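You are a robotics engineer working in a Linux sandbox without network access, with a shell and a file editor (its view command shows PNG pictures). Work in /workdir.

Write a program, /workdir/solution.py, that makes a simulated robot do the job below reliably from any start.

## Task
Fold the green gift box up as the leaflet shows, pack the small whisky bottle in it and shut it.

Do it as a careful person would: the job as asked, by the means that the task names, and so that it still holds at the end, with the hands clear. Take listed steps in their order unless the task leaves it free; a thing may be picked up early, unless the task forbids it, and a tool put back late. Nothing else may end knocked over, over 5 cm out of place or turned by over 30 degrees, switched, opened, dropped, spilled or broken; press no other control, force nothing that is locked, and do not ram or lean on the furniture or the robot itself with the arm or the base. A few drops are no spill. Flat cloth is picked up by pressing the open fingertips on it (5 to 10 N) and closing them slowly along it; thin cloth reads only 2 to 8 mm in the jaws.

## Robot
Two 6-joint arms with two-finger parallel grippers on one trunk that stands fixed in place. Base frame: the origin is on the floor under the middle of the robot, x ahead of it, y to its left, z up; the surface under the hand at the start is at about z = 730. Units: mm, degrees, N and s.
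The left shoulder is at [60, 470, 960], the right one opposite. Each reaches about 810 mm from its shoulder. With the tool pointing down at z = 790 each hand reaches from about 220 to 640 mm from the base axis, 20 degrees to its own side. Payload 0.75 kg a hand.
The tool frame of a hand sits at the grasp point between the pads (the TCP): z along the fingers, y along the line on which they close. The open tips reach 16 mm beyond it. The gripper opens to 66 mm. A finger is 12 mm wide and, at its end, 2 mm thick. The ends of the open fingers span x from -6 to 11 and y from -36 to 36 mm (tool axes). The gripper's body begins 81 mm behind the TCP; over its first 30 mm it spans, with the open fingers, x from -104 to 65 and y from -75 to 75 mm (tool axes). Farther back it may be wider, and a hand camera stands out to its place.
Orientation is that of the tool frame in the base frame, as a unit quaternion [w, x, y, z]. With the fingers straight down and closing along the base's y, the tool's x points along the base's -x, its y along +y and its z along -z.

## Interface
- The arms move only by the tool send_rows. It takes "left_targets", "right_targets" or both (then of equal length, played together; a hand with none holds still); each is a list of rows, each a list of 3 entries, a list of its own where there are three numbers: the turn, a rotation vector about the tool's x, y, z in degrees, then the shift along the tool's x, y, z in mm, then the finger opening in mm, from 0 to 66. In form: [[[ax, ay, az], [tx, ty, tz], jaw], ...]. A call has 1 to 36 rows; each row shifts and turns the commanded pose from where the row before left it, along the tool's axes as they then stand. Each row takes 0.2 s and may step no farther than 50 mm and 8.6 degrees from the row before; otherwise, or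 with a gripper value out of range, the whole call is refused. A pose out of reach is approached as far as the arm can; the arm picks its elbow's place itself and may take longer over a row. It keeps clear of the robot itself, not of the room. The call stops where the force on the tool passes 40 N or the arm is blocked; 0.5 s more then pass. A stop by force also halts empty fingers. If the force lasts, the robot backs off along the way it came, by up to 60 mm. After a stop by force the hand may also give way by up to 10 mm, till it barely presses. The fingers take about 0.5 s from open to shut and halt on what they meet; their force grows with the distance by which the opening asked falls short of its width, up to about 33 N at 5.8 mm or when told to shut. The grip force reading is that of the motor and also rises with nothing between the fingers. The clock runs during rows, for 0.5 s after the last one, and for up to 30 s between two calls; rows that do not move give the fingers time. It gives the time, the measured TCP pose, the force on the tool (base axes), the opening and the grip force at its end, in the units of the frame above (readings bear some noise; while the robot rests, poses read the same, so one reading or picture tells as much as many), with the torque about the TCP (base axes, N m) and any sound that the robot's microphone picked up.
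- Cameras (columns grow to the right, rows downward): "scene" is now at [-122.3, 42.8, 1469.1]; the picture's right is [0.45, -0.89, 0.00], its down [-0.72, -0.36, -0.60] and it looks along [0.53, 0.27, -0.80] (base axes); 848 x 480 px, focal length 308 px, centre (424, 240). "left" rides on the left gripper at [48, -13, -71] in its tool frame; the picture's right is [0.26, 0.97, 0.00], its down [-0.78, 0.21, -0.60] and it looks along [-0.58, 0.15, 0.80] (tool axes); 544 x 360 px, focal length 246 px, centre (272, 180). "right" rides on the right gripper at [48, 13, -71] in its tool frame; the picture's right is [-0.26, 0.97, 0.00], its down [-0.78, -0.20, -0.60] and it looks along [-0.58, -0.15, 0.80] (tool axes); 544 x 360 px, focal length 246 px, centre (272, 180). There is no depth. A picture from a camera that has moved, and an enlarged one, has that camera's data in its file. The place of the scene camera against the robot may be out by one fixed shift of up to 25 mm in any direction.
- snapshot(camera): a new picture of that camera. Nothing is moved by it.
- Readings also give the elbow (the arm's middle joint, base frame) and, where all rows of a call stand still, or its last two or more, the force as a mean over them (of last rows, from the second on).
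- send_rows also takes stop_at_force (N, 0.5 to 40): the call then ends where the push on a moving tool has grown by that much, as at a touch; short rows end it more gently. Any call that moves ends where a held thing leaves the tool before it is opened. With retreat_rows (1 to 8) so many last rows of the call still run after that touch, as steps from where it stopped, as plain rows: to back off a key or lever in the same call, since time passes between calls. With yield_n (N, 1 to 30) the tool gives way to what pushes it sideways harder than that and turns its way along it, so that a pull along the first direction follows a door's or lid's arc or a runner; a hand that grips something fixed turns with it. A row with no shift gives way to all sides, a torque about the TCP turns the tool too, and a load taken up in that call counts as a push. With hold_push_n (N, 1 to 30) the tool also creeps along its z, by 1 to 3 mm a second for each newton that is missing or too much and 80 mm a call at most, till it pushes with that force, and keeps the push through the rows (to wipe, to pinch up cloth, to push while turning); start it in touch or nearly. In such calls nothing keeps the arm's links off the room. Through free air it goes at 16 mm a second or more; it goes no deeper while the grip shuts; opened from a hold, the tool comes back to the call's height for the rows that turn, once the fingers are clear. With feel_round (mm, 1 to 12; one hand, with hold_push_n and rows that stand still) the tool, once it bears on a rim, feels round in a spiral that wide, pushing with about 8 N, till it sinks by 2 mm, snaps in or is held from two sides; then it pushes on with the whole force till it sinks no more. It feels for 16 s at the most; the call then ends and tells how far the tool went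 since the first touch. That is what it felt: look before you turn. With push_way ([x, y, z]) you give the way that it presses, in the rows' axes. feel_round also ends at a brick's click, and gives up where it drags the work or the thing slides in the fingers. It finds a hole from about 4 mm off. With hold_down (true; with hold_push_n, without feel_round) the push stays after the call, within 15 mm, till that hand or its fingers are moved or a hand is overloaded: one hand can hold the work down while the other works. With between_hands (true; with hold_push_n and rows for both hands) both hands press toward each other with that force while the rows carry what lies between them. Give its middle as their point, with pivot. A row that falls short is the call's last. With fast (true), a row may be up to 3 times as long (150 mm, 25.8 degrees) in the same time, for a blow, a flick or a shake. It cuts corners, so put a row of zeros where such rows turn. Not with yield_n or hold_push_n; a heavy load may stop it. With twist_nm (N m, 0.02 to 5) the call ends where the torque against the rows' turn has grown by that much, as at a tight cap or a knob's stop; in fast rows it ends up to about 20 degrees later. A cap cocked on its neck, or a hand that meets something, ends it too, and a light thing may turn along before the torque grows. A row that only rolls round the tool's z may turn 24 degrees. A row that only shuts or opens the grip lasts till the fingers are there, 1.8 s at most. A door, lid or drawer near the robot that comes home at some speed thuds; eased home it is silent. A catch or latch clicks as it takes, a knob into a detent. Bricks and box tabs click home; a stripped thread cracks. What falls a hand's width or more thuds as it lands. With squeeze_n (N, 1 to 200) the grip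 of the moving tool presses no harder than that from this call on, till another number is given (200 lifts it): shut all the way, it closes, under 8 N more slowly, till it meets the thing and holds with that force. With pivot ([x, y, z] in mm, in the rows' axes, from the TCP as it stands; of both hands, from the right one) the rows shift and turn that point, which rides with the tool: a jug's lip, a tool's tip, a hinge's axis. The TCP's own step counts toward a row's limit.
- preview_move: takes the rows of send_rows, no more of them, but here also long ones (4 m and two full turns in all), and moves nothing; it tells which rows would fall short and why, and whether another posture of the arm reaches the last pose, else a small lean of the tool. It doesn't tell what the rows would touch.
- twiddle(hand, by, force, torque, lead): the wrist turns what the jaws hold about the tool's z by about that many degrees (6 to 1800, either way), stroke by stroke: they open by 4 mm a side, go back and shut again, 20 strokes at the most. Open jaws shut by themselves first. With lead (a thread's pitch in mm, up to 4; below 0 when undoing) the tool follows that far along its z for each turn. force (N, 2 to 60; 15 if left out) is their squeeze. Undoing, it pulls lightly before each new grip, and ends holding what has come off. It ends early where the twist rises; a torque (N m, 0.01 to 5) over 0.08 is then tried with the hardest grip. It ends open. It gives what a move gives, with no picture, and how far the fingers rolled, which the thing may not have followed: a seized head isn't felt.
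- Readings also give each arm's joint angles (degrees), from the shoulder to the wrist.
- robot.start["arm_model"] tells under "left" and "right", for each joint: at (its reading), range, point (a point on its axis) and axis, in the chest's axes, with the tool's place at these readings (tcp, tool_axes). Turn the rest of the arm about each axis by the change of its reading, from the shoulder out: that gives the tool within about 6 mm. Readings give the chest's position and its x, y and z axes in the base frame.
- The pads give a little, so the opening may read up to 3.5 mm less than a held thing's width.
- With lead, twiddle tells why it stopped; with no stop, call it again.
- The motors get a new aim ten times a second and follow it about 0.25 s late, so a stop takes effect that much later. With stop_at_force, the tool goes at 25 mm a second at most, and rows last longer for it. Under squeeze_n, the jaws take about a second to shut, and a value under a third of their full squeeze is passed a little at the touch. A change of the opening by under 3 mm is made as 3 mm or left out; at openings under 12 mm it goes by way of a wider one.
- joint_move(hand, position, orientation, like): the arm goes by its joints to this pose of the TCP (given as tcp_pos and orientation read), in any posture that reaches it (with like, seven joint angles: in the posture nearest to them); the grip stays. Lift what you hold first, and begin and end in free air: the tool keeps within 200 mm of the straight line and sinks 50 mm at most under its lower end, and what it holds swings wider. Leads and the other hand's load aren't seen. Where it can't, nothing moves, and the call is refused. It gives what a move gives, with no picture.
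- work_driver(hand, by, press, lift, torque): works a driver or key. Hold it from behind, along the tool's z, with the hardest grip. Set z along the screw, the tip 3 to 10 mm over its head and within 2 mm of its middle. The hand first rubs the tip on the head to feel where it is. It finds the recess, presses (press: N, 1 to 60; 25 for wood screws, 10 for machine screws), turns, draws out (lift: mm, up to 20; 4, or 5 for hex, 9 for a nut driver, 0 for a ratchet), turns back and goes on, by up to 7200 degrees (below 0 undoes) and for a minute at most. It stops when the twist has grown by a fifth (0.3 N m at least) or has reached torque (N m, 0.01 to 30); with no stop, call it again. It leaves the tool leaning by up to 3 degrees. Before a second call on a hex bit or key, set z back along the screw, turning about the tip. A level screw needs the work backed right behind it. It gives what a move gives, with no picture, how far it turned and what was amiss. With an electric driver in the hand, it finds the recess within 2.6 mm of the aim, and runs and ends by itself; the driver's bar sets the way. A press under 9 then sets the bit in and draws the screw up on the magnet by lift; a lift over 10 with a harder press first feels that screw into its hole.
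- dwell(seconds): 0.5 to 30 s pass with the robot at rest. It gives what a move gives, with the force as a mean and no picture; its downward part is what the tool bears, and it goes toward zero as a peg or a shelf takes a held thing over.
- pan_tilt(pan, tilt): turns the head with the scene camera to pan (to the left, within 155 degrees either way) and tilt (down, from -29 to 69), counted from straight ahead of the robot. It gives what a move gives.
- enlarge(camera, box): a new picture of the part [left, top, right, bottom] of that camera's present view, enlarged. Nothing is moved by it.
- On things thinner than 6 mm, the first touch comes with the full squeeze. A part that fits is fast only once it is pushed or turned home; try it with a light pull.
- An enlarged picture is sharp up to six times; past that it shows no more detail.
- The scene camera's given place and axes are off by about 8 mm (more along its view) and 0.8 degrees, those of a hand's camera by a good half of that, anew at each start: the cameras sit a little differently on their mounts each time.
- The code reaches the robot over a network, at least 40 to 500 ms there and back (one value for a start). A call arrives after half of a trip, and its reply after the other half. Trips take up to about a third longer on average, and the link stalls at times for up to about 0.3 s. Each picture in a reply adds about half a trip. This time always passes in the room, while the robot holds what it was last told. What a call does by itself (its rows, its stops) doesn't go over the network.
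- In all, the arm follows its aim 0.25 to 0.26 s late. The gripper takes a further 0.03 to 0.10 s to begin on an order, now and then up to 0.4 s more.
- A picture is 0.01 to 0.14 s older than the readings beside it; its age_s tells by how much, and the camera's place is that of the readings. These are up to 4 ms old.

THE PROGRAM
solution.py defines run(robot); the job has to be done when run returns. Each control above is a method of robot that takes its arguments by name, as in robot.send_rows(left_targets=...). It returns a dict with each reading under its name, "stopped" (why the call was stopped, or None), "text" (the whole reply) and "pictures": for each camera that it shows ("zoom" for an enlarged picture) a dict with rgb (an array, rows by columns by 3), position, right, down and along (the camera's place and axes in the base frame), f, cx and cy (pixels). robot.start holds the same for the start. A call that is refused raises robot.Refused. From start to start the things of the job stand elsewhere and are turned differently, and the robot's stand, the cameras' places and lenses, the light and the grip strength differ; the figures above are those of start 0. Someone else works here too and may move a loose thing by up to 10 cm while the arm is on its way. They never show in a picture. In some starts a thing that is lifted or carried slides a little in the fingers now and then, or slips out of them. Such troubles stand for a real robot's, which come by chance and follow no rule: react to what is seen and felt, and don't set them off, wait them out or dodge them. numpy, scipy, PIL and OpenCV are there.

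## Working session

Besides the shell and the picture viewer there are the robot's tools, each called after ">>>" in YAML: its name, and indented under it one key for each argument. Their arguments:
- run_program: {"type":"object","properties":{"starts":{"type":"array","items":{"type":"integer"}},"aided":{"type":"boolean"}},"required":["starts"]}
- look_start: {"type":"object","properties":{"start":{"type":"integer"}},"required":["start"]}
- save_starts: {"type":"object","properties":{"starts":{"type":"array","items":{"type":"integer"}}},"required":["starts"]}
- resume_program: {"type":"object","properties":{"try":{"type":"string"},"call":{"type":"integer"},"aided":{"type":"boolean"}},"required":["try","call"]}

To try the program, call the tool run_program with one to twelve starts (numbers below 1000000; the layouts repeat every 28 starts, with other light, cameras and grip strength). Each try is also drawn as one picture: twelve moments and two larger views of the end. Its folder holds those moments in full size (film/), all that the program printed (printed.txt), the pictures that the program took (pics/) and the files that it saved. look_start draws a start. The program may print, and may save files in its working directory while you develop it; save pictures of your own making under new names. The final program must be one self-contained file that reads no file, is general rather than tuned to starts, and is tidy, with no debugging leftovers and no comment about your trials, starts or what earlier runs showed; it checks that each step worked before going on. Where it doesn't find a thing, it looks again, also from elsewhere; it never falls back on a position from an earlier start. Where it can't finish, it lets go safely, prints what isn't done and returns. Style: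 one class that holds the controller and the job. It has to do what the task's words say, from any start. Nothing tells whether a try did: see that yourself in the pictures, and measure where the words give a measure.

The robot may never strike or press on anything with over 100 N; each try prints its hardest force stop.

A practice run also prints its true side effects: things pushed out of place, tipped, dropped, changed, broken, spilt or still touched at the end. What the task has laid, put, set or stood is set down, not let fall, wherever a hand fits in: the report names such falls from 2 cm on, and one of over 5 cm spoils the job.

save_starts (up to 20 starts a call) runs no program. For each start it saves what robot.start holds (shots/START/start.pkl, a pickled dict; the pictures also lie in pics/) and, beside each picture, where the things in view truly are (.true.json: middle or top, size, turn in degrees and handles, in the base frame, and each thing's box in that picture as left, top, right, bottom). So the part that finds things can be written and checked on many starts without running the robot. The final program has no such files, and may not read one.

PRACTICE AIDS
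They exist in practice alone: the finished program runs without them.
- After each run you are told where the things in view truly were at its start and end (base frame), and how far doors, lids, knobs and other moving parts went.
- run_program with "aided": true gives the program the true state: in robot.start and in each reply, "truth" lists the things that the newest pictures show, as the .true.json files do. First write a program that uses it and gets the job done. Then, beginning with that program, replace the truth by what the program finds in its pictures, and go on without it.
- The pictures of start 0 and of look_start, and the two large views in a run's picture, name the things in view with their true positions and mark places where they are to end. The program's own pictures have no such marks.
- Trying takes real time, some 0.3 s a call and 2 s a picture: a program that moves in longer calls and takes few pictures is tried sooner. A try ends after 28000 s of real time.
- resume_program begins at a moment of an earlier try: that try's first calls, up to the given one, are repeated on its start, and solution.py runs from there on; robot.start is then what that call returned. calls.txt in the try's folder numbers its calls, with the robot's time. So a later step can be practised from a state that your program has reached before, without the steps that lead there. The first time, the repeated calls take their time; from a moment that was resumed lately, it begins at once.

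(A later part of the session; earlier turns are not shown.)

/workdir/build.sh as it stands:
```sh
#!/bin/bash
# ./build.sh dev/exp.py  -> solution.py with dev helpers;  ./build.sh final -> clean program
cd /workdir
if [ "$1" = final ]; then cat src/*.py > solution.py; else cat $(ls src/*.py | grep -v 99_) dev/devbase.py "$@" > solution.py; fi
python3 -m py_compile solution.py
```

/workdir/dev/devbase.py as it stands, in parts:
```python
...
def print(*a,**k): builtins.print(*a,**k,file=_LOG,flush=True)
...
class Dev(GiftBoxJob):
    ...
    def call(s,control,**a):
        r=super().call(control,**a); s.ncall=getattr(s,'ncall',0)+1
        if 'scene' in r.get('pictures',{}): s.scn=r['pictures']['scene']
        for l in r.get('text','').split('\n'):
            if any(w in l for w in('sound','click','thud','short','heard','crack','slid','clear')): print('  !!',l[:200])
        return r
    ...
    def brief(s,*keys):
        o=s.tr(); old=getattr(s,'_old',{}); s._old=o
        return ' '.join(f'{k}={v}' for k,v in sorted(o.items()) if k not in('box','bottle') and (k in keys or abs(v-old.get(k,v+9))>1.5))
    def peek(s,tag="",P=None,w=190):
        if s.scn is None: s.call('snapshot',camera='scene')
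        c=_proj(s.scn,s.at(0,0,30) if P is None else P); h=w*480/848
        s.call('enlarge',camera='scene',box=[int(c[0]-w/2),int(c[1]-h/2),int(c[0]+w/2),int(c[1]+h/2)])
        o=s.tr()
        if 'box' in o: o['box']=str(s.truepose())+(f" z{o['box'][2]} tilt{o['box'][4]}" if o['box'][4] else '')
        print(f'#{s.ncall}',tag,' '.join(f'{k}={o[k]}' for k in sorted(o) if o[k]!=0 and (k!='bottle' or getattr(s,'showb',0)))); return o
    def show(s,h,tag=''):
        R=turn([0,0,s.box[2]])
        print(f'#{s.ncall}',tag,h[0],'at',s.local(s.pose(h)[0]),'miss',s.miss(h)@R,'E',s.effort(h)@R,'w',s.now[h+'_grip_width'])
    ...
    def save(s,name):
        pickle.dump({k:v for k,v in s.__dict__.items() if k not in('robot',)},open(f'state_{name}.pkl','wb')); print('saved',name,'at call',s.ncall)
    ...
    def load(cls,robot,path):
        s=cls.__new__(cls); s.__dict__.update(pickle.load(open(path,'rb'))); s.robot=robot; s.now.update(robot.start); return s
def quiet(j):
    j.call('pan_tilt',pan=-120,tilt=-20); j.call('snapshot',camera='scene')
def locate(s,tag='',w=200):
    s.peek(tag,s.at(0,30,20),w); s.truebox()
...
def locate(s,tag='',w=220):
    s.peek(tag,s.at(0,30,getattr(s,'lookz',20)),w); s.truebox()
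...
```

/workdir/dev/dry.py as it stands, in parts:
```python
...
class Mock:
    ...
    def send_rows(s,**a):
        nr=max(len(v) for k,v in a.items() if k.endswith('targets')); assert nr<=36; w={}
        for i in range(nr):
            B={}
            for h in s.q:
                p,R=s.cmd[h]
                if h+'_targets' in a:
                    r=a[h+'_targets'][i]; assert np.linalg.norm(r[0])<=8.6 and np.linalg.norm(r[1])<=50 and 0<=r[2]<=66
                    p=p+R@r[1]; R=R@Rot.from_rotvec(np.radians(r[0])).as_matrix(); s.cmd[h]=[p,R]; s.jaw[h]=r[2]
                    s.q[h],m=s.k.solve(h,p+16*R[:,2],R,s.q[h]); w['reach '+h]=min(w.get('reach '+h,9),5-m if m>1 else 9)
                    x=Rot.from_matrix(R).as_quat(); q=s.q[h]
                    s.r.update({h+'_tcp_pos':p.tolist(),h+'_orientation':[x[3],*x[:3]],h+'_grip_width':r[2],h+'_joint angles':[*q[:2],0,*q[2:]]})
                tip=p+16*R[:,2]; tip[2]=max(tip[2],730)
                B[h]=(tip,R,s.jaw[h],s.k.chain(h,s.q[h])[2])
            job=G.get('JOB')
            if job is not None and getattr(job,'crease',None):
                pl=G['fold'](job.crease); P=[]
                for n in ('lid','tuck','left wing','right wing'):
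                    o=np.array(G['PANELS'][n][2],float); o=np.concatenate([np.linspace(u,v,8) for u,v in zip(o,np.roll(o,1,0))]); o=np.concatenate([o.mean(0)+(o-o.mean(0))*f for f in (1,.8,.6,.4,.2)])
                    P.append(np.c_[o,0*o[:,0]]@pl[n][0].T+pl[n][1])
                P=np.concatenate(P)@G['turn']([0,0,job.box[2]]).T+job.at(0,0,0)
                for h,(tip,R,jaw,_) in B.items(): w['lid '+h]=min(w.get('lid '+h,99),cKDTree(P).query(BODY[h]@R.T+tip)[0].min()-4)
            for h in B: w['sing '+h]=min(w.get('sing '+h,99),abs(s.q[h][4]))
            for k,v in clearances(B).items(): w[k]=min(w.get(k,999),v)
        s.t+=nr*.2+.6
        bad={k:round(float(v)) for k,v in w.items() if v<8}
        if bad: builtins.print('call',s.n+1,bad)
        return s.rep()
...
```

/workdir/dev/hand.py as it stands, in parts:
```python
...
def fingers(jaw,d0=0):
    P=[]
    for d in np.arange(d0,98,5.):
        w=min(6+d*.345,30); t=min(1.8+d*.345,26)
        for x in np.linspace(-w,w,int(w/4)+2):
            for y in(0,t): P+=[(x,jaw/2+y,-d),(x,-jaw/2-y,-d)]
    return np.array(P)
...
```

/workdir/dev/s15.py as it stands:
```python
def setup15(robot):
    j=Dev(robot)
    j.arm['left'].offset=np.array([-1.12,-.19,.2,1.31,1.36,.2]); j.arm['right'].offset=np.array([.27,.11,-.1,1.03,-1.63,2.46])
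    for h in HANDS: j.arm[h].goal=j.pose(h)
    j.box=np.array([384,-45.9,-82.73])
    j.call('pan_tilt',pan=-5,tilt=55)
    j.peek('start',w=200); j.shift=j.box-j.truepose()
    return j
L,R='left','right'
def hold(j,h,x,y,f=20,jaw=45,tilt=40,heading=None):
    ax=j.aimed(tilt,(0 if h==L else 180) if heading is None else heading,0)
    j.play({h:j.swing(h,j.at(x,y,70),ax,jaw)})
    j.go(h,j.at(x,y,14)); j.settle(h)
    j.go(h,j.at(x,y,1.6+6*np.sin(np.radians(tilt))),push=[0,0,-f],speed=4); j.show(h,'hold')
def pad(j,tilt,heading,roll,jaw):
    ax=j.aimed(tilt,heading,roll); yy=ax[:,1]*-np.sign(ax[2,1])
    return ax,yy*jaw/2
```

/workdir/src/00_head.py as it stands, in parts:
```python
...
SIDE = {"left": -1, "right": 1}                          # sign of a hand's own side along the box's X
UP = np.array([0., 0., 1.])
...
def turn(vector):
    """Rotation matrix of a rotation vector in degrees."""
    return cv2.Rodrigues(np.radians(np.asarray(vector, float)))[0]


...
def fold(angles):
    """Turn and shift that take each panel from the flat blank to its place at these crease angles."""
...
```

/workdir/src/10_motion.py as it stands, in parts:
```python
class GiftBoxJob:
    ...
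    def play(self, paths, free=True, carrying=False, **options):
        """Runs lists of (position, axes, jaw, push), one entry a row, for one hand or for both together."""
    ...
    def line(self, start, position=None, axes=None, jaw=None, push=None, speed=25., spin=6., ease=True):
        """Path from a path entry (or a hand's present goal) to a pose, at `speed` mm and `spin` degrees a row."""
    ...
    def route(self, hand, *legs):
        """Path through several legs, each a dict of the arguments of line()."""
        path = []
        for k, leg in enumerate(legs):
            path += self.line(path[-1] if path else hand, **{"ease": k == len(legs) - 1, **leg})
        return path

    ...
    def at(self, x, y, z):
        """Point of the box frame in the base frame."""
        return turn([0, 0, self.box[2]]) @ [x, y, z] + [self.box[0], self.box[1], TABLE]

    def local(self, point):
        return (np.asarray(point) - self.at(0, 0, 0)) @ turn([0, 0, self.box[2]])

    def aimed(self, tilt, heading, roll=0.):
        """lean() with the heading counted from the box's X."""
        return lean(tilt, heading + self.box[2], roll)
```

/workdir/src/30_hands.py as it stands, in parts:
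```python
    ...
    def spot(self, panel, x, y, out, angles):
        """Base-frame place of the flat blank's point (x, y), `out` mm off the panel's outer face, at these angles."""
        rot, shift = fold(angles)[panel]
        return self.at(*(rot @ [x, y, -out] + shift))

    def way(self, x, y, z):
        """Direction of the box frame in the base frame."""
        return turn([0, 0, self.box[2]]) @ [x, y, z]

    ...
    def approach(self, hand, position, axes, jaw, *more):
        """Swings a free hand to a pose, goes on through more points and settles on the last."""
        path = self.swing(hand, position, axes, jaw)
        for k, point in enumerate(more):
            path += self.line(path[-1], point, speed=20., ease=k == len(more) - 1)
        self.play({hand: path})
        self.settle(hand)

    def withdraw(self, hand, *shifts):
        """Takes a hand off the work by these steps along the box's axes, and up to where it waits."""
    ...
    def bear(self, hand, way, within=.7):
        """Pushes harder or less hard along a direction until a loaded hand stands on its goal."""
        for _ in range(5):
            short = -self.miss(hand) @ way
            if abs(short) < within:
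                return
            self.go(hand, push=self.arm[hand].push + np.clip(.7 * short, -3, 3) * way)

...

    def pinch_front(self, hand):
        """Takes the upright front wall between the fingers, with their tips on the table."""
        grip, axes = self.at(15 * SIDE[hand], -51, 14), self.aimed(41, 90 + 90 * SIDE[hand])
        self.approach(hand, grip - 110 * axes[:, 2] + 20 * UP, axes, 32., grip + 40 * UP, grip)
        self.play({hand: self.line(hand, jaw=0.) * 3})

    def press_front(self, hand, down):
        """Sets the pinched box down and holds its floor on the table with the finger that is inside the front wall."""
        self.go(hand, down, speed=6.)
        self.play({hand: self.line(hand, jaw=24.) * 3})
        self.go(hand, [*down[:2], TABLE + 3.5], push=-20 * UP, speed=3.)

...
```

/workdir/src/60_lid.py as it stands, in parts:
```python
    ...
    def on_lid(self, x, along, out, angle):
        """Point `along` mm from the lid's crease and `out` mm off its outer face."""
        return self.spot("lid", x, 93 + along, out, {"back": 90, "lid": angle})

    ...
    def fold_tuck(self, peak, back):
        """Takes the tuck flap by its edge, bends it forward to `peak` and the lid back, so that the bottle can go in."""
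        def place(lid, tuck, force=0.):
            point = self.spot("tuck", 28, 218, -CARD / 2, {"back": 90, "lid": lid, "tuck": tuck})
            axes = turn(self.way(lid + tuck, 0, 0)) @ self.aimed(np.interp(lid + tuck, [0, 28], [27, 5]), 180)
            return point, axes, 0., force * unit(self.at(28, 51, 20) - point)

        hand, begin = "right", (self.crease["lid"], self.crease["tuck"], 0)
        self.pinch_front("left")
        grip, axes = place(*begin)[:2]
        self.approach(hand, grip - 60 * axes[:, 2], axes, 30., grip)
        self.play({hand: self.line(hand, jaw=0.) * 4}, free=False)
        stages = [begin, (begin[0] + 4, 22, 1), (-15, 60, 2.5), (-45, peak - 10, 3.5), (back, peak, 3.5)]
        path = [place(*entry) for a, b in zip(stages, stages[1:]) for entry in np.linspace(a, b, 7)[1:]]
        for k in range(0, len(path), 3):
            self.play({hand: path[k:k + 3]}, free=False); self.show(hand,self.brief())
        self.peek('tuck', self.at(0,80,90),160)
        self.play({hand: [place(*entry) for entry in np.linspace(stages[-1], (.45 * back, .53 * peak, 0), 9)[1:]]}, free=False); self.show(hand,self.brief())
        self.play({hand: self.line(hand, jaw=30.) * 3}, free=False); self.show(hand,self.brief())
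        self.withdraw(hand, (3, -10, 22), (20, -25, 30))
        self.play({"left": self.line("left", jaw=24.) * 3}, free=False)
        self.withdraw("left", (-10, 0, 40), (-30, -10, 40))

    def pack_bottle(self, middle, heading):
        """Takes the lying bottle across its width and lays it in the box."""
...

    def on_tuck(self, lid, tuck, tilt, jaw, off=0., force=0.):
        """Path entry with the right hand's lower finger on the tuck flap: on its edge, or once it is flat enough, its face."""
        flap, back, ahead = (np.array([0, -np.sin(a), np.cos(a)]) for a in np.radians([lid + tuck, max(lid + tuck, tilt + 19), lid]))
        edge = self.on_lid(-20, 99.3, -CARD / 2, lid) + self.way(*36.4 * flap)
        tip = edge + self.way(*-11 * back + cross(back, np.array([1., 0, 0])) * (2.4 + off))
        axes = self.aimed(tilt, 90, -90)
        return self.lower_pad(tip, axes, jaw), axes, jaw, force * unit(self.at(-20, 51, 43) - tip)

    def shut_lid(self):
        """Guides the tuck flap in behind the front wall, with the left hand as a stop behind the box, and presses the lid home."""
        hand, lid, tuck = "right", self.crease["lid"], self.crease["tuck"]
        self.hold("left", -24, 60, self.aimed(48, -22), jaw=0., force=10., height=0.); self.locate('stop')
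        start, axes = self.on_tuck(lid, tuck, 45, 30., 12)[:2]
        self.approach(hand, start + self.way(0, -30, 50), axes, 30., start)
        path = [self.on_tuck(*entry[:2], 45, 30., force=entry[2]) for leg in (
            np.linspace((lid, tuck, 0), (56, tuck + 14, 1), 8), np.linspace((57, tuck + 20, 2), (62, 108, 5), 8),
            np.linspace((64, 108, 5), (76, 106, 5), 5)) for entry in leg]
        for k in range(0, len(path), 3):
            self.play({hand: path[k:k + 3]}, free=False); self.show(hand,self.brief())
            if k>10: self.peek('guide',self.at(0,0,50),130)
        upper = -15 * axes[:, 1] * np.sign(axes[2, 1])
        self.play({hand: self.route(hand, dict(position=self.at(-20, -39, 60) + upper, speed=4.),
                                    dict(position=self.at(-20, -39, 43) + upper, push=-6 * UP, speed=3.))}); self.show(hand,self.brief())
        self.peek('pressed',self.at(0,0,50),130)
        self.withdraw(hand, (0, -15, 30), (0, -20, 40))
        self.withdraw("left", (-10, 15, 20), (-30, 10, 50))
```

View /tmp/m.png

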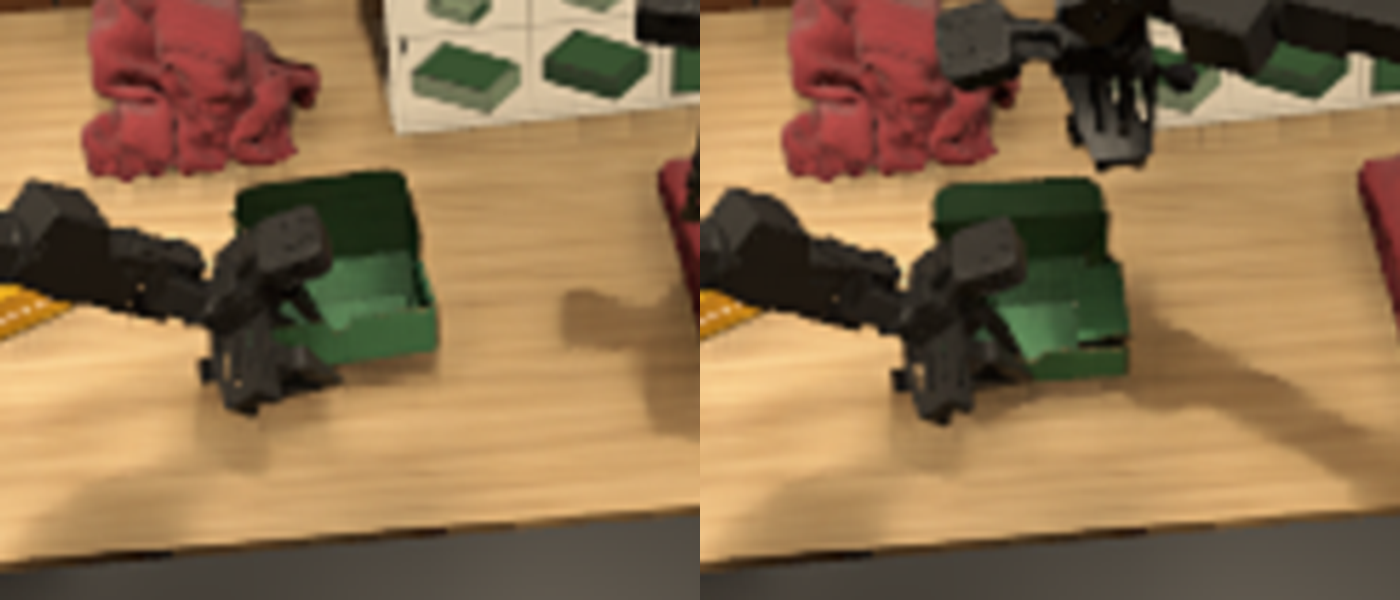

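```bash
cd /workdir
python3 - <<'E'
s=open('dev/dry.py').read()
s=s.replace("for n in ('lid','tuck','left wing','right wing'):","for n in G['PANELS']:")
open('dev/dry.py','w').write(s)
s=open('src/30_hands.py').read()
old=s[s.index("    def pinch_front"):s.index("    def press_front")]
new='''    def pinch(self, hand, grip, axes, *waypoints):
        """Comes in by these offsets from the grip, along the box's axes, and shuts the fingers on the card."""
        first, *more = (grip + self.way(*offset) for offset in waypoints)
        self.approach(hand, first, axes, 32., *more, grip)
        self.play({hand: self.line(hand, jaw=0.) * 4}, free=False)

    def release(self, hand, *shifts):
        self.play({hand: self.line(hand, jaw=26.) * 3}, free=False)
        self.withdraw(hand, *shifts)

    def pinch_front(self, hand):
        """Takes the upright front wall between the fingers."""
        side = SIDE[hand]
        self.pinch(hand, self.at(15 * side, -51, 14), self.aimed(41, 90 + 90 * side), (72 * side, 0, 103), (0, 0, 40))

'''
open('src/30_hands.py','w').write(s.replace(old,new))
s=open('src/60_lid.py').read()
s=s.replace('''        self.pinch_front("left")
        grip, axes = place(*begin)[:2]
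        self.approach(hand, grip - 60 * axes[:, 2], axes, 30., grip)
        self.play({hand: self.line(hand, jaw=0.) * 4}, free=False)
''','''        self.pinch("left", self.at(-78.4, -8, 26), self.aimed(48, 90), (-30, -50, 75), (0, -20, 35)); self.locate('held')
        self.pinch(hand, *place(*begin)[:2], (27, 0, 54)); self.show(hand)
''').replace('''        self.play({hand: self.line(hand, jaw=30.) * 3}, free=False); self.show(hand,self.brief())
        self.withdraw(hand, (3, -10, 22), (20, -25, 30))
        self.play({"left": self.line("left", jaw=24.) * 3}, free=False)
        self.withdraw("left", (-10, 0, 40), (-30, -10, 40))
''','''        self.crease.update(lid=.45 * back, tuck=.53 * peak)
        self.release(hand, (3, -10, 22), (20, -25, 30))
        self.release("left", (0, -20, 35), (-40, -30, 40))
''')
open('src/60_lid.py','w').write(s)
E
cat > dev/e27.py <<'E'
def run(robot):
    j=Dev.load(robot,'/workdir/runs/041_start15/state_wings.pkl'); at=j.at; j.showb=0; j.lookz=100
    j.fold_tuck(106,-70); j.locate('tuck'); j.save('tuck')
    j.showb=1; j.pack_bottle(np.array([499,257.])+j.shift[:2],-62); j.locate('packed'); j.save('packed')
    quiet(j)
E
grep -n pack_bottle dev/e2[34].py; python3 -c "
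import pickle;print(pickle.load(open('runs/041_start15/state_wings.pkl','rb'))['crease'])"
./build.sh dev/s15.py dev/e27.py && python3 dev/dry.py runs/041_start15/state_wings.pkl
```

```text
dev/e24.py:6:    j.pack_bottle(np.array([499,257.])+j.shift[:2],-62); j.locate('packed'); j.save('packed')
{'lid': 0.0, 'tuck': 0.0, 'left wing': 86.6, 'right wing': 83.4, 'left top': 89.0, 'right top': 89.2, 'left outer': 89.3, 'left inner': 90.0, 'right outer': 89.3, 'right inner': 89.8, 'back': 90.4, 'front': 89.4}
call 12 {'lid right': 1}
call 13 {'lid right': -3}
call 15 {'lid right': -2}
dry ok: calls 37 time 66
```

>>> resume_program:
  try: "041_start15"
  call: 366
  aided: true

```text
start 15: the program ran to its end; ended at 770 s after 53 calls; force stops 0; side effects: none; picture: runs/042_start15/film.png
truly, at the start (base frame, mm): green gift box middle [382.0, -50.0, 731.0], turned -83.0 degrees; small whisky bottle middle [469.0, 257.0, 796.0], turned 32.0 degrees; green gift box inside top [386.0, -50.0, 732.0], turned -83.0 degrees; green gift box front wall middle [311.0, -58.0, 731.0], turned to 0.0 degrees (shut 90.0, open 0.0); green gift box right front ear middle [324.0, -158.0, 731.0], turned to -0.0 degrees (shut 90.0, open 0.0); green gift box right outer wall middle [394.0, -152.0, 731.0], turned to -0.0 degrees (shut 90.0, open 0.0); green gift box right wall top middle [397.0, -175.0, 731.0], turned to 0.0 degrees (shut 90.0, open 0.0); green gift box left inner wall middle [366.0, 97.0, 731.0], turned to 0.0 degrees (shut 90.0, open 0.0); green gift box right inner wall middle [399.0, -197.0, 731.0], turned to 0.0 degrees (shut 90.0, open 0.0); green gift box back wall middle [454.0, -42.0, 731.0], turned to -0.0 degrees (shut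 90.0, open 0.0); green gift box left wall top middle [368.0, 74.0, 731.0], turned to 0.0 degrees (shut 90.0, open 0.0); green gift box left front ear middle [301.0, 41.0, 731.0], turned to -0.0 degrees (shut 90.0, open 0.0); green gift box right back ear middle [464.0, -142.0, 731.0], turned to 0.0 degrees (shut 90.0, open 0.0); green gift box left outer wall middle [371.0, 51.0, 731.0], turned to -0.0 degrees (shut 90.0, open 0.0); end post middle [496.0, 405.0, 753.0], turned 90.0 degrees; green gift box left back ear middle [441.0, 57.0, 731.0], turned to 0.0 degrees (shut 90.0, open 0.0)
truly, at the end (base frame, mm): green gift box middle [417.0, -6.0, 731.0], turned -86.0 degrees; small whisky bottle middle [418.0, -5.0, 746.0], turned 5.0 degrees; green gift box inside top [421.0, -5.0, 732.0], turned -86.0 degrees; green gift box left lid wing middle [480.0, 73.0, 825.0], turned to 86.6 degrees (shut 90.0, open 0.0); green gift box right lid wing middle [492.0, -74.0, 825.0], turned to 83.4 degrees (shut 90.0, open 0.0); green gift box right wall top middle [423.0, -84.0, 773.0], turned to 89.2 degrees (shut 90.0, open 0.0); green gift box left wall top middle [411.0, 73.0, 773.0], turned to 88.0 degrees (shut 90.0, open 0.0); green gift box right outer wall middle [423.0, -86.0, 752.0], turned to 89.3 degrees (shut 90.0, open 0.0); green gift box left outer wall middle [411.0, 75.0, 752.0], turned to 89.3 degrees (shut 90.0, open 0.0); green gift box right inner wall middle [423.0, -81.0, 753.0], turned to 89.8 degrees (shut 90.0, open 0.0); green gift box left inner wall middle [411.0, 70.0, 753.0], turned to 91.0 degrees (shut 90.0, open 0.0); end post middle [496.0, 405.0, 753.0], turned 90.0 degrees; folded red t-shirt middle [452.0, -464.0, 759.0], turned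 -89.0 degrees; green gift box tuck flap middle [518.0, 2.0, 872.0], turned to 56.8 degrees (shut 90.0, open 0.0); folded red t-shirt middle [469.0, -459.0, 739.0], turned -91.0 degrees; green gift box lid middle [497.0, 1.0, 814.0], turned to -33.8 degrees (shut 90.0, open 0.0)
truly, parts that move: green gift box front wall turns from 90 (shut) to 0 (open) degrees: 0 at the start, 0 to 89.5 on the way, 89.3 at the end; green gift box right front ear turns from 90 (shut) to 0 (open) degrees: -0 at the start, -0 to 89.4 on the way, 89.4 at the end; green gift box right outer wall turns from 90 (shut) to 0 (open) degrees: -0 at the start, -0 to 89.3 on the way, 89.3 at the end; green gift box right wall top turns from 90 (shut) to 0 (open) degrees: 0 at the start, 0 to 89.2 on the way, 89.2 at the end; green gift box left inner wall turns from 90 (shut) to 0 (open) degrees: 0 at the start, 0 to 91.9 on the way, 91 at the end; green gift box right inner wall turns from 90 (shut) to 0 (open) degrees: 0 at the start, 0 to 89.9 on the way, 89.8 at the end; green gift box back wall turns from 90 (shut) to 0 (open) degrees: -0 at the start, -0 to 90.7 on the way, 89.4 at the end; green gift box left wall top turns from 90 (shut) to 0 (open) degrees: 0 at the start, 0 to 89.4 on the way, 88 at the end
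```

```bash
cd /workdir && ./lf 60 250 && ./mz 8 4 400
```

```text
#371 held box=[420. -5. -85.5] z733.0 tilt1 wL=87 wR=83
#375 r at [ 28.5 51.1 167.8] miss [ 0.5 0.1 -0. ] E [-0.2 0.1 -0.1] w 0.6
#376 tuck=10 wL=87 r at [ 26.7 42.9 167.1] miss [-1.3 1.2 -0. ] E [ 1.3 -1.3 0.4] w 1.0
#377 lid=4.0 tuck=20 r at [ 27.2 33.1 164.8] miss [-0.8 0.3 -0.2] E [ 0.7 -0.5 -0.5] w 1.0
#378 lid=-4.5 tuck=39 r at [ 26.2 46.2 164.7] miss [-1.8 0.6 2.1] E [ 0.6 -0.4 -2.3] w 1.0
#379 lid=-12 tuck=58 r at [ 27.3 59.3 158.4] miss [-0.7 0.8 1.5] E [ 0.4 -0.6 -2.8] w 1.0
#380 lid=-26 tuck=76 r at [ 29.8 82.1 145.4] miss [ 1.8 0.6 -0.6] E [-0.6 -0.4 -2.9] w 0.6
#381 lid=-41 tuck=95 r at [ 30.7 103.5 127.9] miss [ 2.7 2.2 -1.3] E [ 0.5 -3. -2.1] w 0.6
#382 lid=-54 tuck=99 r at [ 31. 117.9 113.9] miss [ 3. 0.9 -0.9] E [-0.9 -1.4 -3. ] w 0.6
#383 lid=-68 tuck=105 r at [ 31.2 129.7 95.2] miss [ 3.2 0.5 -2.4] E [-0.5 -2.4 -1.7] w 0.6
#384 tuck box=[417.8 -4.5 -85.9] iL=92 lid=-69 tuck=105 wL=87 wR=83
#385 lid=-34 tuck=59 r at [ 31.5 95.6 143.9] miss [ 3.5 3.5 -7. ] E [ 2. -3.8 4.8] w 0.6
#392 tuck box=[417. -5.5 -85.7] tuck=57 wL=87 wR=83
saved tuck at call 392
#401 l at [-268.6 98.9 3.8] miss [-1.6 -0.8 -1.2] E [0.4 0.2 0.8] w 65.9
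#402 l at [-267.5 99.2 5.7] miss [-0.5 -0.5 0.7] E [ 0.4 0.7 -1.3] w 56.6
#408 over bottle=(416.0, -2.0, 806.0, 5.0, 91) box=[417. -5.6 -85.7] lid=-34 tuck=57 wL=87 wR=83
#408 l at [-16.6 -1.1 64.2] miss [-2.6 0.9 -2.4] E [0.6 0. 1.2] w 56.6
#411 near bottle=(417.0, -4.0, 756.0, 5.0, 90) box=[417. -5.6 -85.7] lid=-34 tuck=57 wL=87 wR=83
#411 l at [-14. -1.3 14.6] miss [ 0. 0.7 -0. ] E [-0.2 -0.2 0.2] w 56.6
#413 down bottle=(418.0, -5.0, 748.0, 5.0, 90) box=[417. -5.6 -85.7] lid=-34 tuck=57 wL=87 wR=83
#413 l at [-13.2 -0.3 6.6] miss [0.8 1.7 2. ] E [-0.2 -0.3 -1. ] w 56.6
#417 packed bottle=(418.0, -5.0, 746.0, 5.0, 90) box=[417. -5.7 -85.7] tuck=57 wL=87 wR=83
saved packed at call 417
```

View /tmp/m.png

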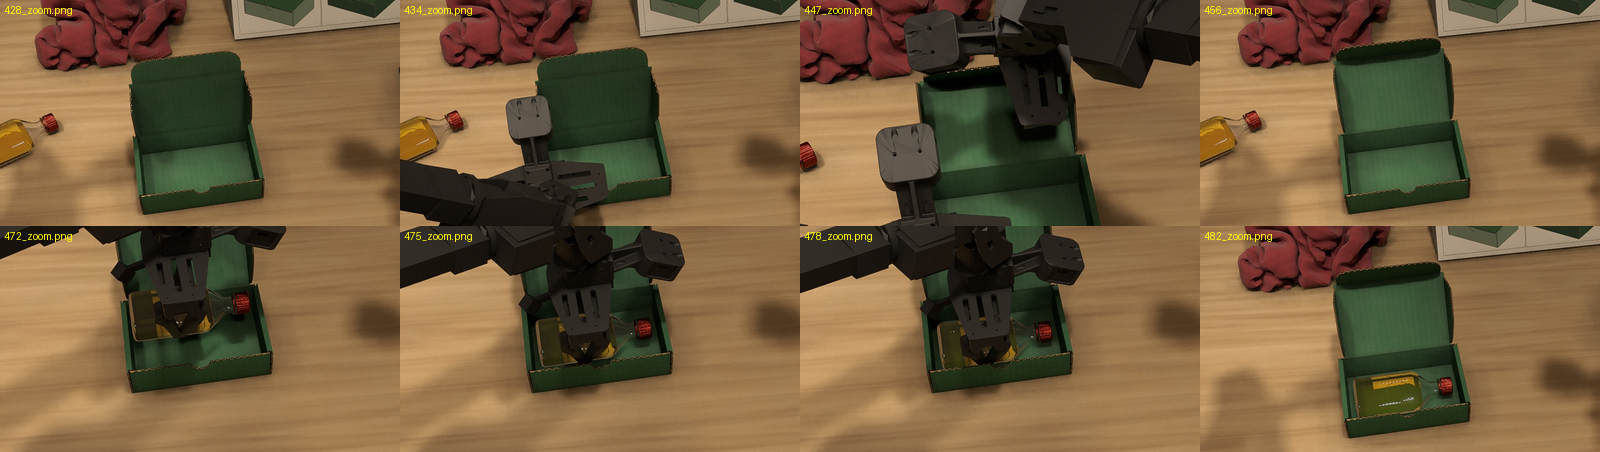

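```bash
cd /workdir
python3 - <<'E'
s=open('src/60_lid.py').read()
d=s.index("    def on_tuck")
new='''    def shut_lid(self):
        """Swings the lid down under one finger while the other steers the tuck flap in behind the front wall."""
        hand, rest = "right", self.crease["tuck"]

        def swinging(lid, off=0.):
            """Path entry with the rear finger behind the lid's top."""
            axes = self.aimed(np.interp(lid, [-15, 45], [28, 0]), 180)
            tip = self.on_lid(0, 99.3, 1 + off, lid) + self.way(*turn([max(lid, 0), 0, 0]) @ [0, 0, -13])
            return tip + self.way(0, -28, 0), axes, 56., np.zeros(3)

        def steering(lid, tuck, force=0., off=0.):
            """Path entry with one fingertip on the lid and the other on the tuck flap."""
            angles = {"back": 90, "lid": lid, "tuck": tuck}
            upper, lower = self.on_lid(0, 78, 1, lid), self.spot("tuck", 0, 213, 1.5 + off, angles)
            across = self.local(upper) - self.local(lower)
            axes = turn(self.way(np.degrees(np.arctan2(across[2], across[1])), 0, 0)) @ self.aimed(0, 180)
            push = self.way(*fold(angles)["tuck"][0][:, 2]) * force - UP
            return (upper + lower) / 2, axes, np.linalg.norm(across) - 1.5, push

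        start, axes, jaw, _ = swinging(self.crease["lid"], 8)
        self.approach(hand, start - 80 * axes[:, 2], axes, jaw, start)
        path = [swinging(lid) for lid in np.linspace(self.crease["lid"], 54, 16)]
        for k in range(0, len(path), 4):
            self.play({hand: path[k:k + 4]}, free=False); self.show(hand,self.brief())
        self.crease["lid"] = 56; self.locate('half')
        self.hold("left", -6, 59, self.aimed(36, -28), jaw=0., force=10., height=0.); self.locate('stop'); self.show('left')
        path = self.line(hand, *steering(57, rest, 0, 4)[:3], speed=6., ease=False)
        path += [steering(*entry) for entry in np.linspace((58, rest, 0), (60, 108, 4), 12)]
        for k in range(0, len(path), 3):
            self.play({hand: path[k:k + 3]}, free=False); self.show(hand,self.brief())
        self.bear(hand, self.way(0, 1, 0), within=1.5); self.peek('bent',self.at(0,0,50),130); self.show(hand)
        push = self.arm[hand].push
        path = [(*steering(lid, 107)[:3], push) for lid in range(62, 77, 2)]
        for k in range(0, len(path), 2):
            self.play({hand: path[k:k + 2]}, free=False); self.show(hand,self.brief())
        self.peek('in',self.at(0,0,50),130)
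        axes = turn(self.way(22, 0, 0)) @ self.aimed(0, 180)
        down = axes[:, 1] * -np.sign(axes[2, 1]) * 22
        path = self.route(hand, dict(position=self.on_lid(0, 84, 1, 78) + down, axes=axes, jaw=44., push=-2 * UP, speed=4.),
                          dict(position=self.on_lid(0, 86, 1, 91) + down, push=-7 * UP, speed=3.))
        for k in range(0, len(path), 3):
            self.play({hand: path[k:k + 3]}, free=False); self.show(hand,self.brief())
        self.peek('pressed',self.at(0,0,50),130)
        self.crease["lid"] = 90
        self.withdraw(hand, (0, -8, 35), (0, -20, 40))
        self.withdraw("left", (-12, 15, 25), (-30, 10, 50))
'''
open('src/60_lid.py','w').write(s[:d]+new)
E
cat > dev/e28.py <<'E'
def run(robot):
    j=Dev.load(robot,'/workdir/runs/042_start15/state_packed.pkl'); at=j.at; j.showb=0; j.lookz=60
    j.shut_lid(); j.locate('shut',130); j.save('shut')
    j.call('dwell',seconds=20); j.locate('later',130)
    quiet(j)
E
./build.sh dev/s15.py dev/e28.py && python3 dev/dry.py runs/042_start15/state_packed.pkl
```

```text
call 7 {'hands': 1}
call 8 {'hands': 4}
call 10 {'hands': 1}
call 11 {'hands': 1}
call 12 {'hands': 2}
dry ok: calls 34 time 41
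```

```bash
cd /workdir && for a in "46, -28" "52, -30" "40, -35, 90" "40, -35, -90" "36, -28, 180"; do sed -E "s/-6, 59, self.aimed\([^)]*\)/-6, 59, self.aimed($a)/" -i src/60_lid.py; ./build.sh dev/s15.py dev/e28.py; echo "== $a"; python3 dev/dry.py runs/042_start15/state_packed.pkl 2>&1 | tail -4 | cut -c1-150; done
```

```text
== 46, -28
call 24 {'lid left': 4}
call 26 {'lid left': 4}
call 27 {'lid left': 4}
dry ok: calls 34 time 41
== 52, -30
                                                                     ~~~~^^^^^^^^^^^^^^^^^^^^^^^^^^^^^^^^^^^^^^^^
  File "solution.py", line 195, in row
    raise Failed(f"the {hand} hand cannot reach {np.round(position)}")
sol.Failed: the left hand cannot reach [477.  11. 745.]
== 40, -35, 90
    path = self.swing(hand, position, axes, jaw)
  File "solution.py", line 267, in swing
    raise Failed(f"the {hand} hand cannot reach {np.round(position)}")
sol.Failed: the left hand cannot reach [506.  60. 852.]
== 40, -35, -90
                                                                     ~~~~^^^^^^^^^^^^^^^^^^^^^^^^^^^^^^^^^^^^^^^^
  File "solution.py", line 195, in row
    raise Failed(f"the {hand} hand cannot reach {np.round(position)}")
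sol.Failed: the left hand cannot reach [481.  17. 759.]
== 36, -28, 180
dry ok: calls 34 time 46
```

>>> resume_program:
  try: "042_start15"
  call: 417
  aided: true

```text
start 15: the program ran to its end; ended at 858 s after 43 calls; force stops 0; side effects: none; picture: runs/043_start15/film.png
truly, at the start (base frame, mm): green gift box middle [382.0, -50.0, 731.0], turned -83.0 degrees; small whisky bottle middle [469.0, 257.0, 796.0], turned 32.0 degrees; green gift box inside top [386.0, -50.0, 732.0], turned -83.0 degrees; green gift box front wall middle [311.0, -58.0, 731.0], turned to 0.0 degrees (shut 90.0, open 0.0); green gift box right front ear middle [324.0, -158.0, 731.0], turned to -0.0 degrees (shut 90.0, open 0.0); green gift box right outer wall middle [394.0, -152.0, 731.0], turned to -0.0 degrees (shut 90.0, open 0.0); green gift box right wall top middle [397.0, -175.0, 731.0], turned to 0.0 degrees (shut 90.0, open 0.0); green gift box left inner wall middle [366.0, 97.0, 731.0], turned to 0.0 degrees (shut 90.0, open 0.0); green gift box right inner wall middle [399.0, -197.0, 731.0], turned to 0.0 degrees (shut 90.0, open 0.0); green gift box back wall middle [454.0, -42.0, 731.0], turned to -0.0 degrees (shut 90.0, open 0.0); green gift box left wall top middle [368.0, 74.0, 731.0], turned to 0.0 degrees (shut 90.0, open 0.0); green gift box left front ear middle [301.0, 41.0, 731.0], turned to -0.0 degrees (shut 90.0, open 0.0); green gift box right back ear middle [464.0, -142.0, 731.0], turned to 0.0 degrees (shut 90.0, open 0.0); green gift box left outer wall middle [371.0, 51.0, 731.0], turned to -0.0 degrees (shut 90.0, open 0.0); end post middle [496.0, 405.0, 753.0], turned 90.0 degrees; green gift box left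 back ear middle [441.0, 57.0, 731.0], turned to 0.0 degrees (shut 90.0, open 0.0)
truly, at the end (base frame, mm): green gift box middle [415.0, -9.0, 731.0], turned -82.0 degrees; small whisky bottle middle [418.0, -8.0, 746.0], turned 8.0 degrees; green gift box right lid wing middle [425.0, -82.0, 793.0], turned to 86.5 degrees (shut 90.0, open 0.0); green gift box left lid wing middle [405.0, 64.0, 793.0], turned to 86.7 degrees (shut 90.0, open 0.0); green gift box right wall top middle [426.0, -87.0, 773.0], turned to 89.2 degrees (shut 90.0, open 0.0); green gift box left wall top middle [405.0, 69.0, 773.0], turned to 88.0 degrees (shut 90.0, open 0.0); green gift box right front ear middle [397.0, -91.0, 750.0], turned to 89.4 degrees (shut 90.0, open 0.0); green gift box right outer wall middle [426.0, -89.0, 752.0], turned to 89.3 degrees (shut 90.0, open 0.0); green gift box tuck flap middle [369.0, -15.0, 829.0], turned to 49.2 degrees (shut 90.0, open 0.0); green gift box left outer wall middle [404.0, 72.0, 752.0], turned to 89.3 degrees (shut 90.0, open 0.0); green gift box right inner wall middle [426.0, -84.0, 753.0], turned to 89.8 degrees (shut 90.0, open 0.0); green gift box left inner wall middle [405.0, 66.0, 753.0], turned to 91.0 degrees (shut 90.0, open 0.0); end post middle [496.0, 405.0, 753.0], turned 90.0 degrees; folded red t-shirt middle [452.0, -464.0, 759.0], turned -89.0 degrees; green gift box lid middle [425.0, -7.0, 803.0], turned to 51.8 degrees (shut 90.0, open 0.0); folded red t-shirt middle [469.0, -459.0, 739.0], turned -91.0 degrees
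truly, parts that move: green gift box front wall turns from 90 (shut) to 0 (open) degrees: 0 at the start, 0 to 91.8 on the way, 90.8 at the end; green gift box right front ear turns from 90 (shut) to 0 (open) degrees: -0 at the start, -0 to 89.4 on the way, 89.4 at the end; green gift box right outer wall turns from 90 (shut) to 0 (open) degrees: -0 at the start, -0 to 89.3 on the way, 89.3 at the end; green gift box right wall top turns from 90 (shut) to 0 (open) degrees: 0 at the start, 0 to 89.2 on the way, 89.2 at the end; green gift box left inner wall turns from 90 (shut) to 0 (open) degrees: 0 at the start, 0 to 91.9 on the way, 91 at the end; green gift box right inner wall turns from 90 (shut) to 0 (open) degrees: 0 at the start, 0 to 89.8 on the way, 89.8 at the end; green gift box back wall turns from 90 (shut) to 0 (open) degrees: -0 at the start, -0 to 91.8 on the way, 91.2 at the end; green gift box left wall top turns from 90 (shut) to 0 (open) degrees: 0 at the start, 0 to 89.4 on the way, 88 at the end
```

```bash
cd /workdir && ./lf 60 250 && ./mz 8 4 400
```

```text
#423 lid=-16 tuck=57 r at [ 0.4 49.7 125.5] miss [ 0.4 0.3 -0. ] E [-0.1 0. -0. ] w 56.0
#424 lid=6.9 r at [ 0.4 11.8 130. ] miss [ 0.4 -0.4 1.6] E [-0.8 0.7 -1.3] w 56.0
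#425 lid=26 r at [ 0.7 -18.4 123.3] miss [0.7 1.7 5.8] E [-1.3 0.7 -4. ] w 56.0
#426 lid=47 wR=85 r at [ -0.6 -42.3 99.6] miss [-0.6 3.5 4.7] E [ 0.2 -0.6 -2.8] w 56.0
#427 half B=92 box=[416.9 -5.7 -85.6] lid=47 tuck=57 wL=87 wR=85
#431 stop B=92 box=[415.7 -5.8 -85.4] lid=46 tuck=57 wL=87 wR=85
#431 l at [-9.6 61.7 0.7] miss [-3.8 1.4 -2.8] E [ 1. 0.1 -9.5] w 0.0
#432 lid=53 tuck=74 wR=87 r at [ -1.9 -32.6 88.1] miss [-1.9 1. 0.9] E [ 1. -0.8 -1.1] w 37.1
#433 lid=56 tuck=78 r at [ -1.8 -33.7 85.4] miss [-1.8 -0.8 1.2] E [ 0.4 0.7 -2.5] w 34.6
#434 tuck=87 r at [ -0.8 -30.4 83.2] miss [-0.8 1.3 1.8] E [ 0.3 1.5 -3.1] w 31.7
#435 tuck=103 r at [ -1.1 -26.6 82.8] miss [-1.1 3.3 3.6] E [ 0.5 2.3 -3.7] w 29.1
#436 tuck=114 r at [ -1. -24.2 83.9] miss [-1. 4.4 5.9] E [ 0. 3.5 -4.8] w 26.2
#439 bent box=[416.6 -7.5 -83. ] lid=57 tuck=98 wL=87 wR=87
#439 r at [ -1.8 -29.9 81.7] miss [-1.8 -1.3 3.7] E [-0.9 1.2 -4.9] w 26.6
#440 lid=63 tuck=96 r at [ -2.6 -34.8 73. ] miss [-2.6 -3.8 0.6] E [-0.2 1. -2.9] w 26.2
#441 lid=67 r at [ -2.6 -37.2 67.1] miss [-2.6 -4.3 0.4] E [-0.4 1.4 -3.1] w 26.2
#442 r at [ -3. -37.3 65.3] miss [-3. -2.9 4.6] E [-1.6 2.5 -6.1] w 26.9
#443 F=92 tuck=99 r at [ -3.8 -37.3 65. ] miss [-3.8 -1.9 10.3] E [ -3.2 4.3 -10.3] w 27.2
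#444 in F=92 box=[416.6 -7.4 -83.1] lid=67 tuck=99 wL=87 wR=87
#445 lid=72 tuck=66 r at [ 0.5 -47.2 56. ] miss [0.5 0. 2. ] E [-1.2 1. -4.1] w 44.2
#446 lid=79 tuck=62 r at [ 1.8 -52.6 49.3] miss [ 1.8 -0.2 0.9] E [-1.5 1.2 -5.2] w 44.2
#447 lid=86 tuck=58 r at [ 2.2 -54.9 38.6] miss [ 2.2 -0.7 -1.6] E [-0.8 0.5 -5.2] w 44.2
#448 tuck=49 r at [ 2. -54.8 37.7] miss [2. 0.6 2.8] E [ -2.2 1.7 -10.5] w 44.5
#449 pressed B=92 box=[416.5 -8. -83.1] lid=87 tuck=49 wL=88 wR=88
#456 shut box=[415.2 -8.8 -82.2] tuck=49 wL=87 wR=86
saved shut at call 456
#458 later box=[415.2 -8.8 -82.2] tuck=49 wL=87 wR=86
```

View /tmp/m.png

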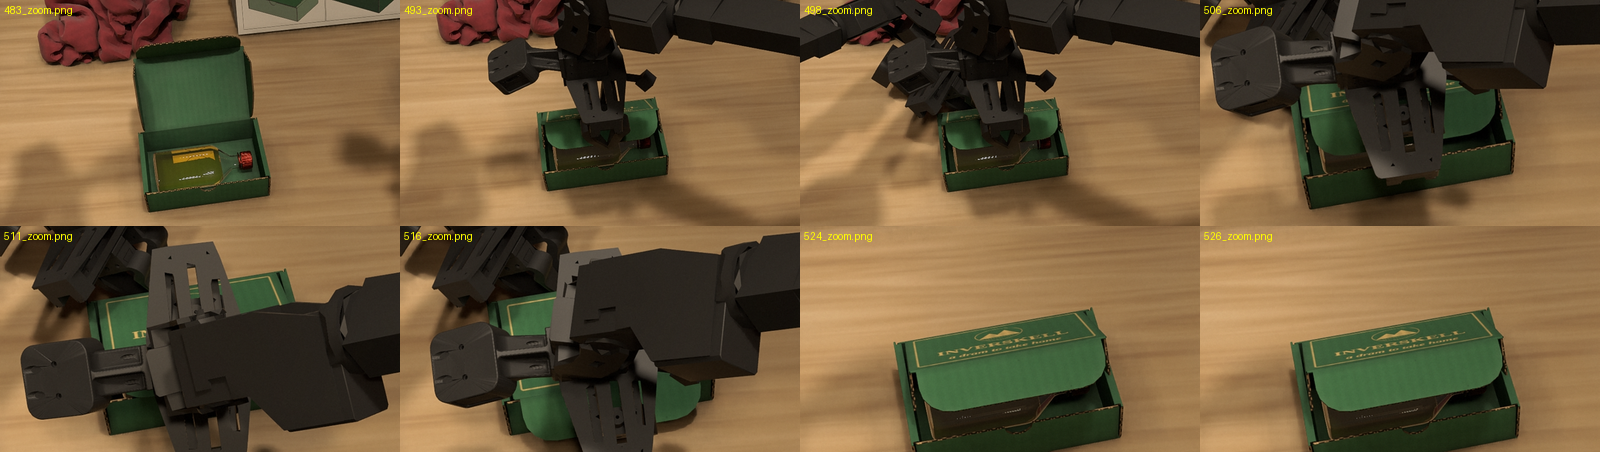

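```bash
cd /workdir && python3 - <<'E'
s=open('src/60_lid.py').read()
s=s.replace("np.linspace((58, rest, 0), (60, 108, 4), 12)","np.linspace((58, rest, 0), (61, 112, 3.6), 12)")
s=s.replace("""        self.bear(hand, self.way(0, 1, 0), within=1.5); self.peek('bent',self.at(0,0,50),130); self.show(hand)
        push = self.arm[hand].push
        path = [(*steering(lid, 107)[:3], push) for lid in range(62, 77, 2)]
""","""        path = [steering(lid, 112, 3.6) for lid in range(63, 79, 2)]
""")
open('src/60_lid.py','w').write(s)
E
./build.sh dev/s15.py dev/e28.py && python3 dev/dry.py runs/042_start15/state_packed.pkl
```

```text
dry ok: calls 33 time 46
```

>>> resume_program:
  try: "042_start15"
  call: 417
  aided: true

```text
start 15: the program ran to its end; ended at 859 s after 41 calls; force stops 0; side effects: none; picture: runs/044_start15/film.png
truly, at the start (base frame, mm): green gift box middle [382.0, -50.0, 731.0], turned -83.0 degrees; small whisky bottle middle [469.0, 257.0, 796.0], turned 32.0 degrees; green gift box inside top [386.0, -50.0, 732.0], turned -83.0 degrees; green gift box front wall middle [311.0, -58.0, 731.0], turned to 0.0 degrees (shut 90.0, open 0.0); green gift box right front ear middle [324.0, -158.0, 731.0], turned to -0.0 degrees (shut 90.0, open 0.0); green gift box right outer wall middle [394.0, -152.0, 731.0], turned to -0.0 degrees (shut 90.0, open 0.0); green gift box right wall top middle [397.0, -175.0, 731.0], turned to 0.0 degrees (shut 90.0, open 0.0); green gift box left inner wall middle [366.0, 97.0, 731.0], turned to 0.0 degrees (shut 90.0, open 0.0); green gift box right inner wall middle [399.0, -197.0, 731.0], turned to 0.0 degrees (shut 90.0, open 0.0); green gift box back wall middle [454.0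, -42.0, 731.0], turned to -0.0 degrees (shut 90.0, open 0.0); green gift box left wall top middle [368.0, 74.0, 731.0], turned to 0.0 degrees (shut 90.0, open 0.0); green gift box left front ear middle [301.0, 41.0, 731.0], turned to -0.0 degrees (shut 90.0, open 0.0); green gift box right back ear middle [464.0, -142.0, 731.0], turned to 0.0 degrees (shut 90.0, open 0.0); green gift box left outer wall middle [371.0, 51.0, 731.0], turned to -0.0 degrees (shut 90.0, open 0.0); end post middle [496.0, 405.0, 753.0], turned 90.0 degrees; green gift box left back ear middle [441.0, 57.0, 731.0], turned to 0.0 degrees (shut 90.0, open 0.0)
truly, at the end (base frame, mm): green gift box middle [415.0, -2.0, 731.0], turned -84.0 degrees; small whisky bottle middle [417.0, -2.0, 746.0], turned 6.0 degrees; green gift box inside top [419.0, -2.0, 732.0], turned -84.0 degrees; green gift box right lid wing middle [422.0, -75.0, 791.0], turned to 86.7 degrees (shut 90.0, open 0.0); green gift box left lid wing middle [406.0, 71.0, 791.0], turned to 86.7 degrees (shut 90.0, open 0.0); green gift box right wall top middle [424.0, -81.0, 773.0], turned to 89.2 degrees (shut 90.0, open 0.0); green gift box left wall top middle [407.0, 76.0, 773.0], turned to 88.0 degrees (shut 90.0, open 0.0); green gift box right front ear middle [395.0, -84.0, 750.0], turned to 89.4 degrees (shut 90.0, open 0.0); green gift box right outer wall middle [424.0, -83.0, 752.0], turned to 89.3 degrees (shut 90.0, open 0.0); green gift box tuck flap middle [367.0, -8.0, 833.0], turned to 30.2 degrees (shut 90.0, open 0.0); green gift box right inner wall middle [424.0, -78.0, 753.0], turned to 89.8 degrees (shut 90.0, open 0.0); green gift box left outer wall middle [407.0, 78.0, 752.0], turned to 89.3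 degrees (shut 90.0, open 0.0); green gift box left inner wall middle [407.0, 73.0, 753.0], turned to 91.0 degrees (shut 90.0, open 0.0); end post middle [496.0, 405.0, 753.0], turned 90.0 degrees; folded red t-shirt middle [452.0, -464.0, 759.0], turned -89.0 degrees; green gift box lid middle [425.0, -1.0, 802.0], turned to 53.1 degrees (shut 90.0, open 0.0)
truly, parts that move: green gift box front wall turns from 90 (shut) to 0 (open) degrees: 0 at the start, 0 to 90.4 on the way, 90.4 at the end; green gift box right front ear turns from 90 (shut) to 0 (open) degrees: -0 at the start, -0 to 89.4 on the way, 89.4 at the end; green gift box right outer wall turns from 90 (shut) to 0 (open) degrees: -0 at the start, -0 to 89.3 on the way, 89.3 at the end; green gift box right wall top turns from 90 (shut) to 0 (open) degrees: 0 at the start, 0 to 89.2 on the way, 89.2 at the end; green gift box left inner wall turns from 90 (shut) to 0 (open) degrees: 0 at the start, 0 to 91 on the way, 91 at the end; green gift box right inner wall turns from 90 (shut) to 0 (open) degrees: 0 at the start, 0 to 89.8 on the way, 89.8 at the end; green gift box back wall turns from 90 (shut) to 0 (open) degrees: -0 at the start, -0 to 91.9 on the way, 91.3 at the end; green gift box left wall top turns from 90 (shut) to 0 (open) degrees: 0 at the start, 0 to 88 on the way, 88 at the end
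```

```bash
cd /workdir && ./lf 60 250 && ./mz 4 2 700
```

```text
#423 lid=-16 tuck=57 r at [ 0.7 49.6 125.4] miss [ 0.7 0.2 -0.1] E [-0.3 0.2 -0.1] w 56.0
#424 lid=7.0 r at [ 1.1 12. 129. ] miss [ 1.1 -0.2 0.6] E [-0.9 0.7 -0.8] w 56.0
#425 lid=26 r at [ -0.2 -18.1 123.3] miss [-0.2 2.1 5.7] E [-0.7 0.3 -3.7] w 56.0
#426 lid=49 wR=86 r at [ -0.3 -44. 97.6] miss [-0.3 1.8 2.7] E [ 0. -0.2 -1.7] w 56.0
#427 half B=92 box=[417. -5.7 -85.7] lid=49 tuck=57 wL=87 wR=86
#430 stop B=92 box=[415.7 -5.9 -85.4] lid=48 tuck=57 wL=87 wR=86
#430 l at [-10.7 62.1 0.6] miss [-4.9 1.7 -2.9] E [ 1.6 0.4 -9.8] w 0.0
#431 lid=54 tuck=74 r at [ -1. -33.6 87.1] miss [-1. -0. -0.1] E [ 0.5 -0.3 -0.7] w 37.1
#432 lid=56 r at [ -1.1 -34.7 84.8] miss [-1.1 -1.7 1.2] E [-0.3 1.3 -2.8] w 34.2
#433 lid=58 tuck=85 r at [ -0.1 -31.3 81.9] miss [-0.1 0.4 1.6] E [-0.3 1.9 -3.2] w 31.4
#434 tuck=104 r at [ -0.5 -28.2 81.3] miss [-0.5 1.7 3.6] E [-0.4 3.1 -4.1] w 26.6
#435 tuck=114 r at [ -0.6 -25.8 82. ] miss [-0.6 2.7 5.6] E [-0.8 4.2 -4.9] w 26.6
#436 lid=61 tuck=116 r at [ -0.5 -27.3 76.9] miss [-0.5 3.3 6.1] E [-0.9 4.2 -4.9] w 26.6
#437 tuck=120 r at [ 0.1 -26.5 73.2] miss [0.1 5.9 8.2] E [-1.1 3.8 -5.5] w 24.6
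#438 lid=64 tuck=122 r at [ 0.2 -27.8 68.6] miss [0.2 5.9 9.4] E [-1.6 4.4 -6.3] w 24.3
#439 lid=68 r at [ -0. -29.1 62.1] miss [-0. 5.6 8.9] E [-1.3 4.1 -5.4] w 24.3
#440 in box=[416.8 -4.8 -82.3] lid=68 tuck=123 wL=87 wR=87
#441 lid=56 tuck=85 r at [ 0.7 -30.9 68.8] miss [ 0.7 13.7 15.2] E [-1.5 0.7 -9.7] w 46.4
#442 lid=58 tuck=73 r at [ 1.1 -35.9 69.6] miss [ 1.1 15.9 18.5] E [ -2.7 -0. -14.4] w 50.2
#443 lid=68 tuck=55 r at [ 0.2 -44.3 56.5] miss [ 0.2 9.3 13.6] E [ -2.6 1.1 -14.4] w 55.4
#446 lid=88 tuck=18 r at [ -3.5 -62.4 36.7] miss [-3.5 -6.9 1.8] E [ -1.4 3.1 -10.4] w 44.2
#447 pressed B=92 box=[416.1 -2. -83.5] lid=88 tuck=18 wL=88 wR=88
#454 shut box=[415.5 -2.2 -83.9] tuck=30 wL=87 wR=87
saved shut at call 454
#456 later box=[415.5 -2.2 -83.9] tuck=30 wL=87 wR=87
```

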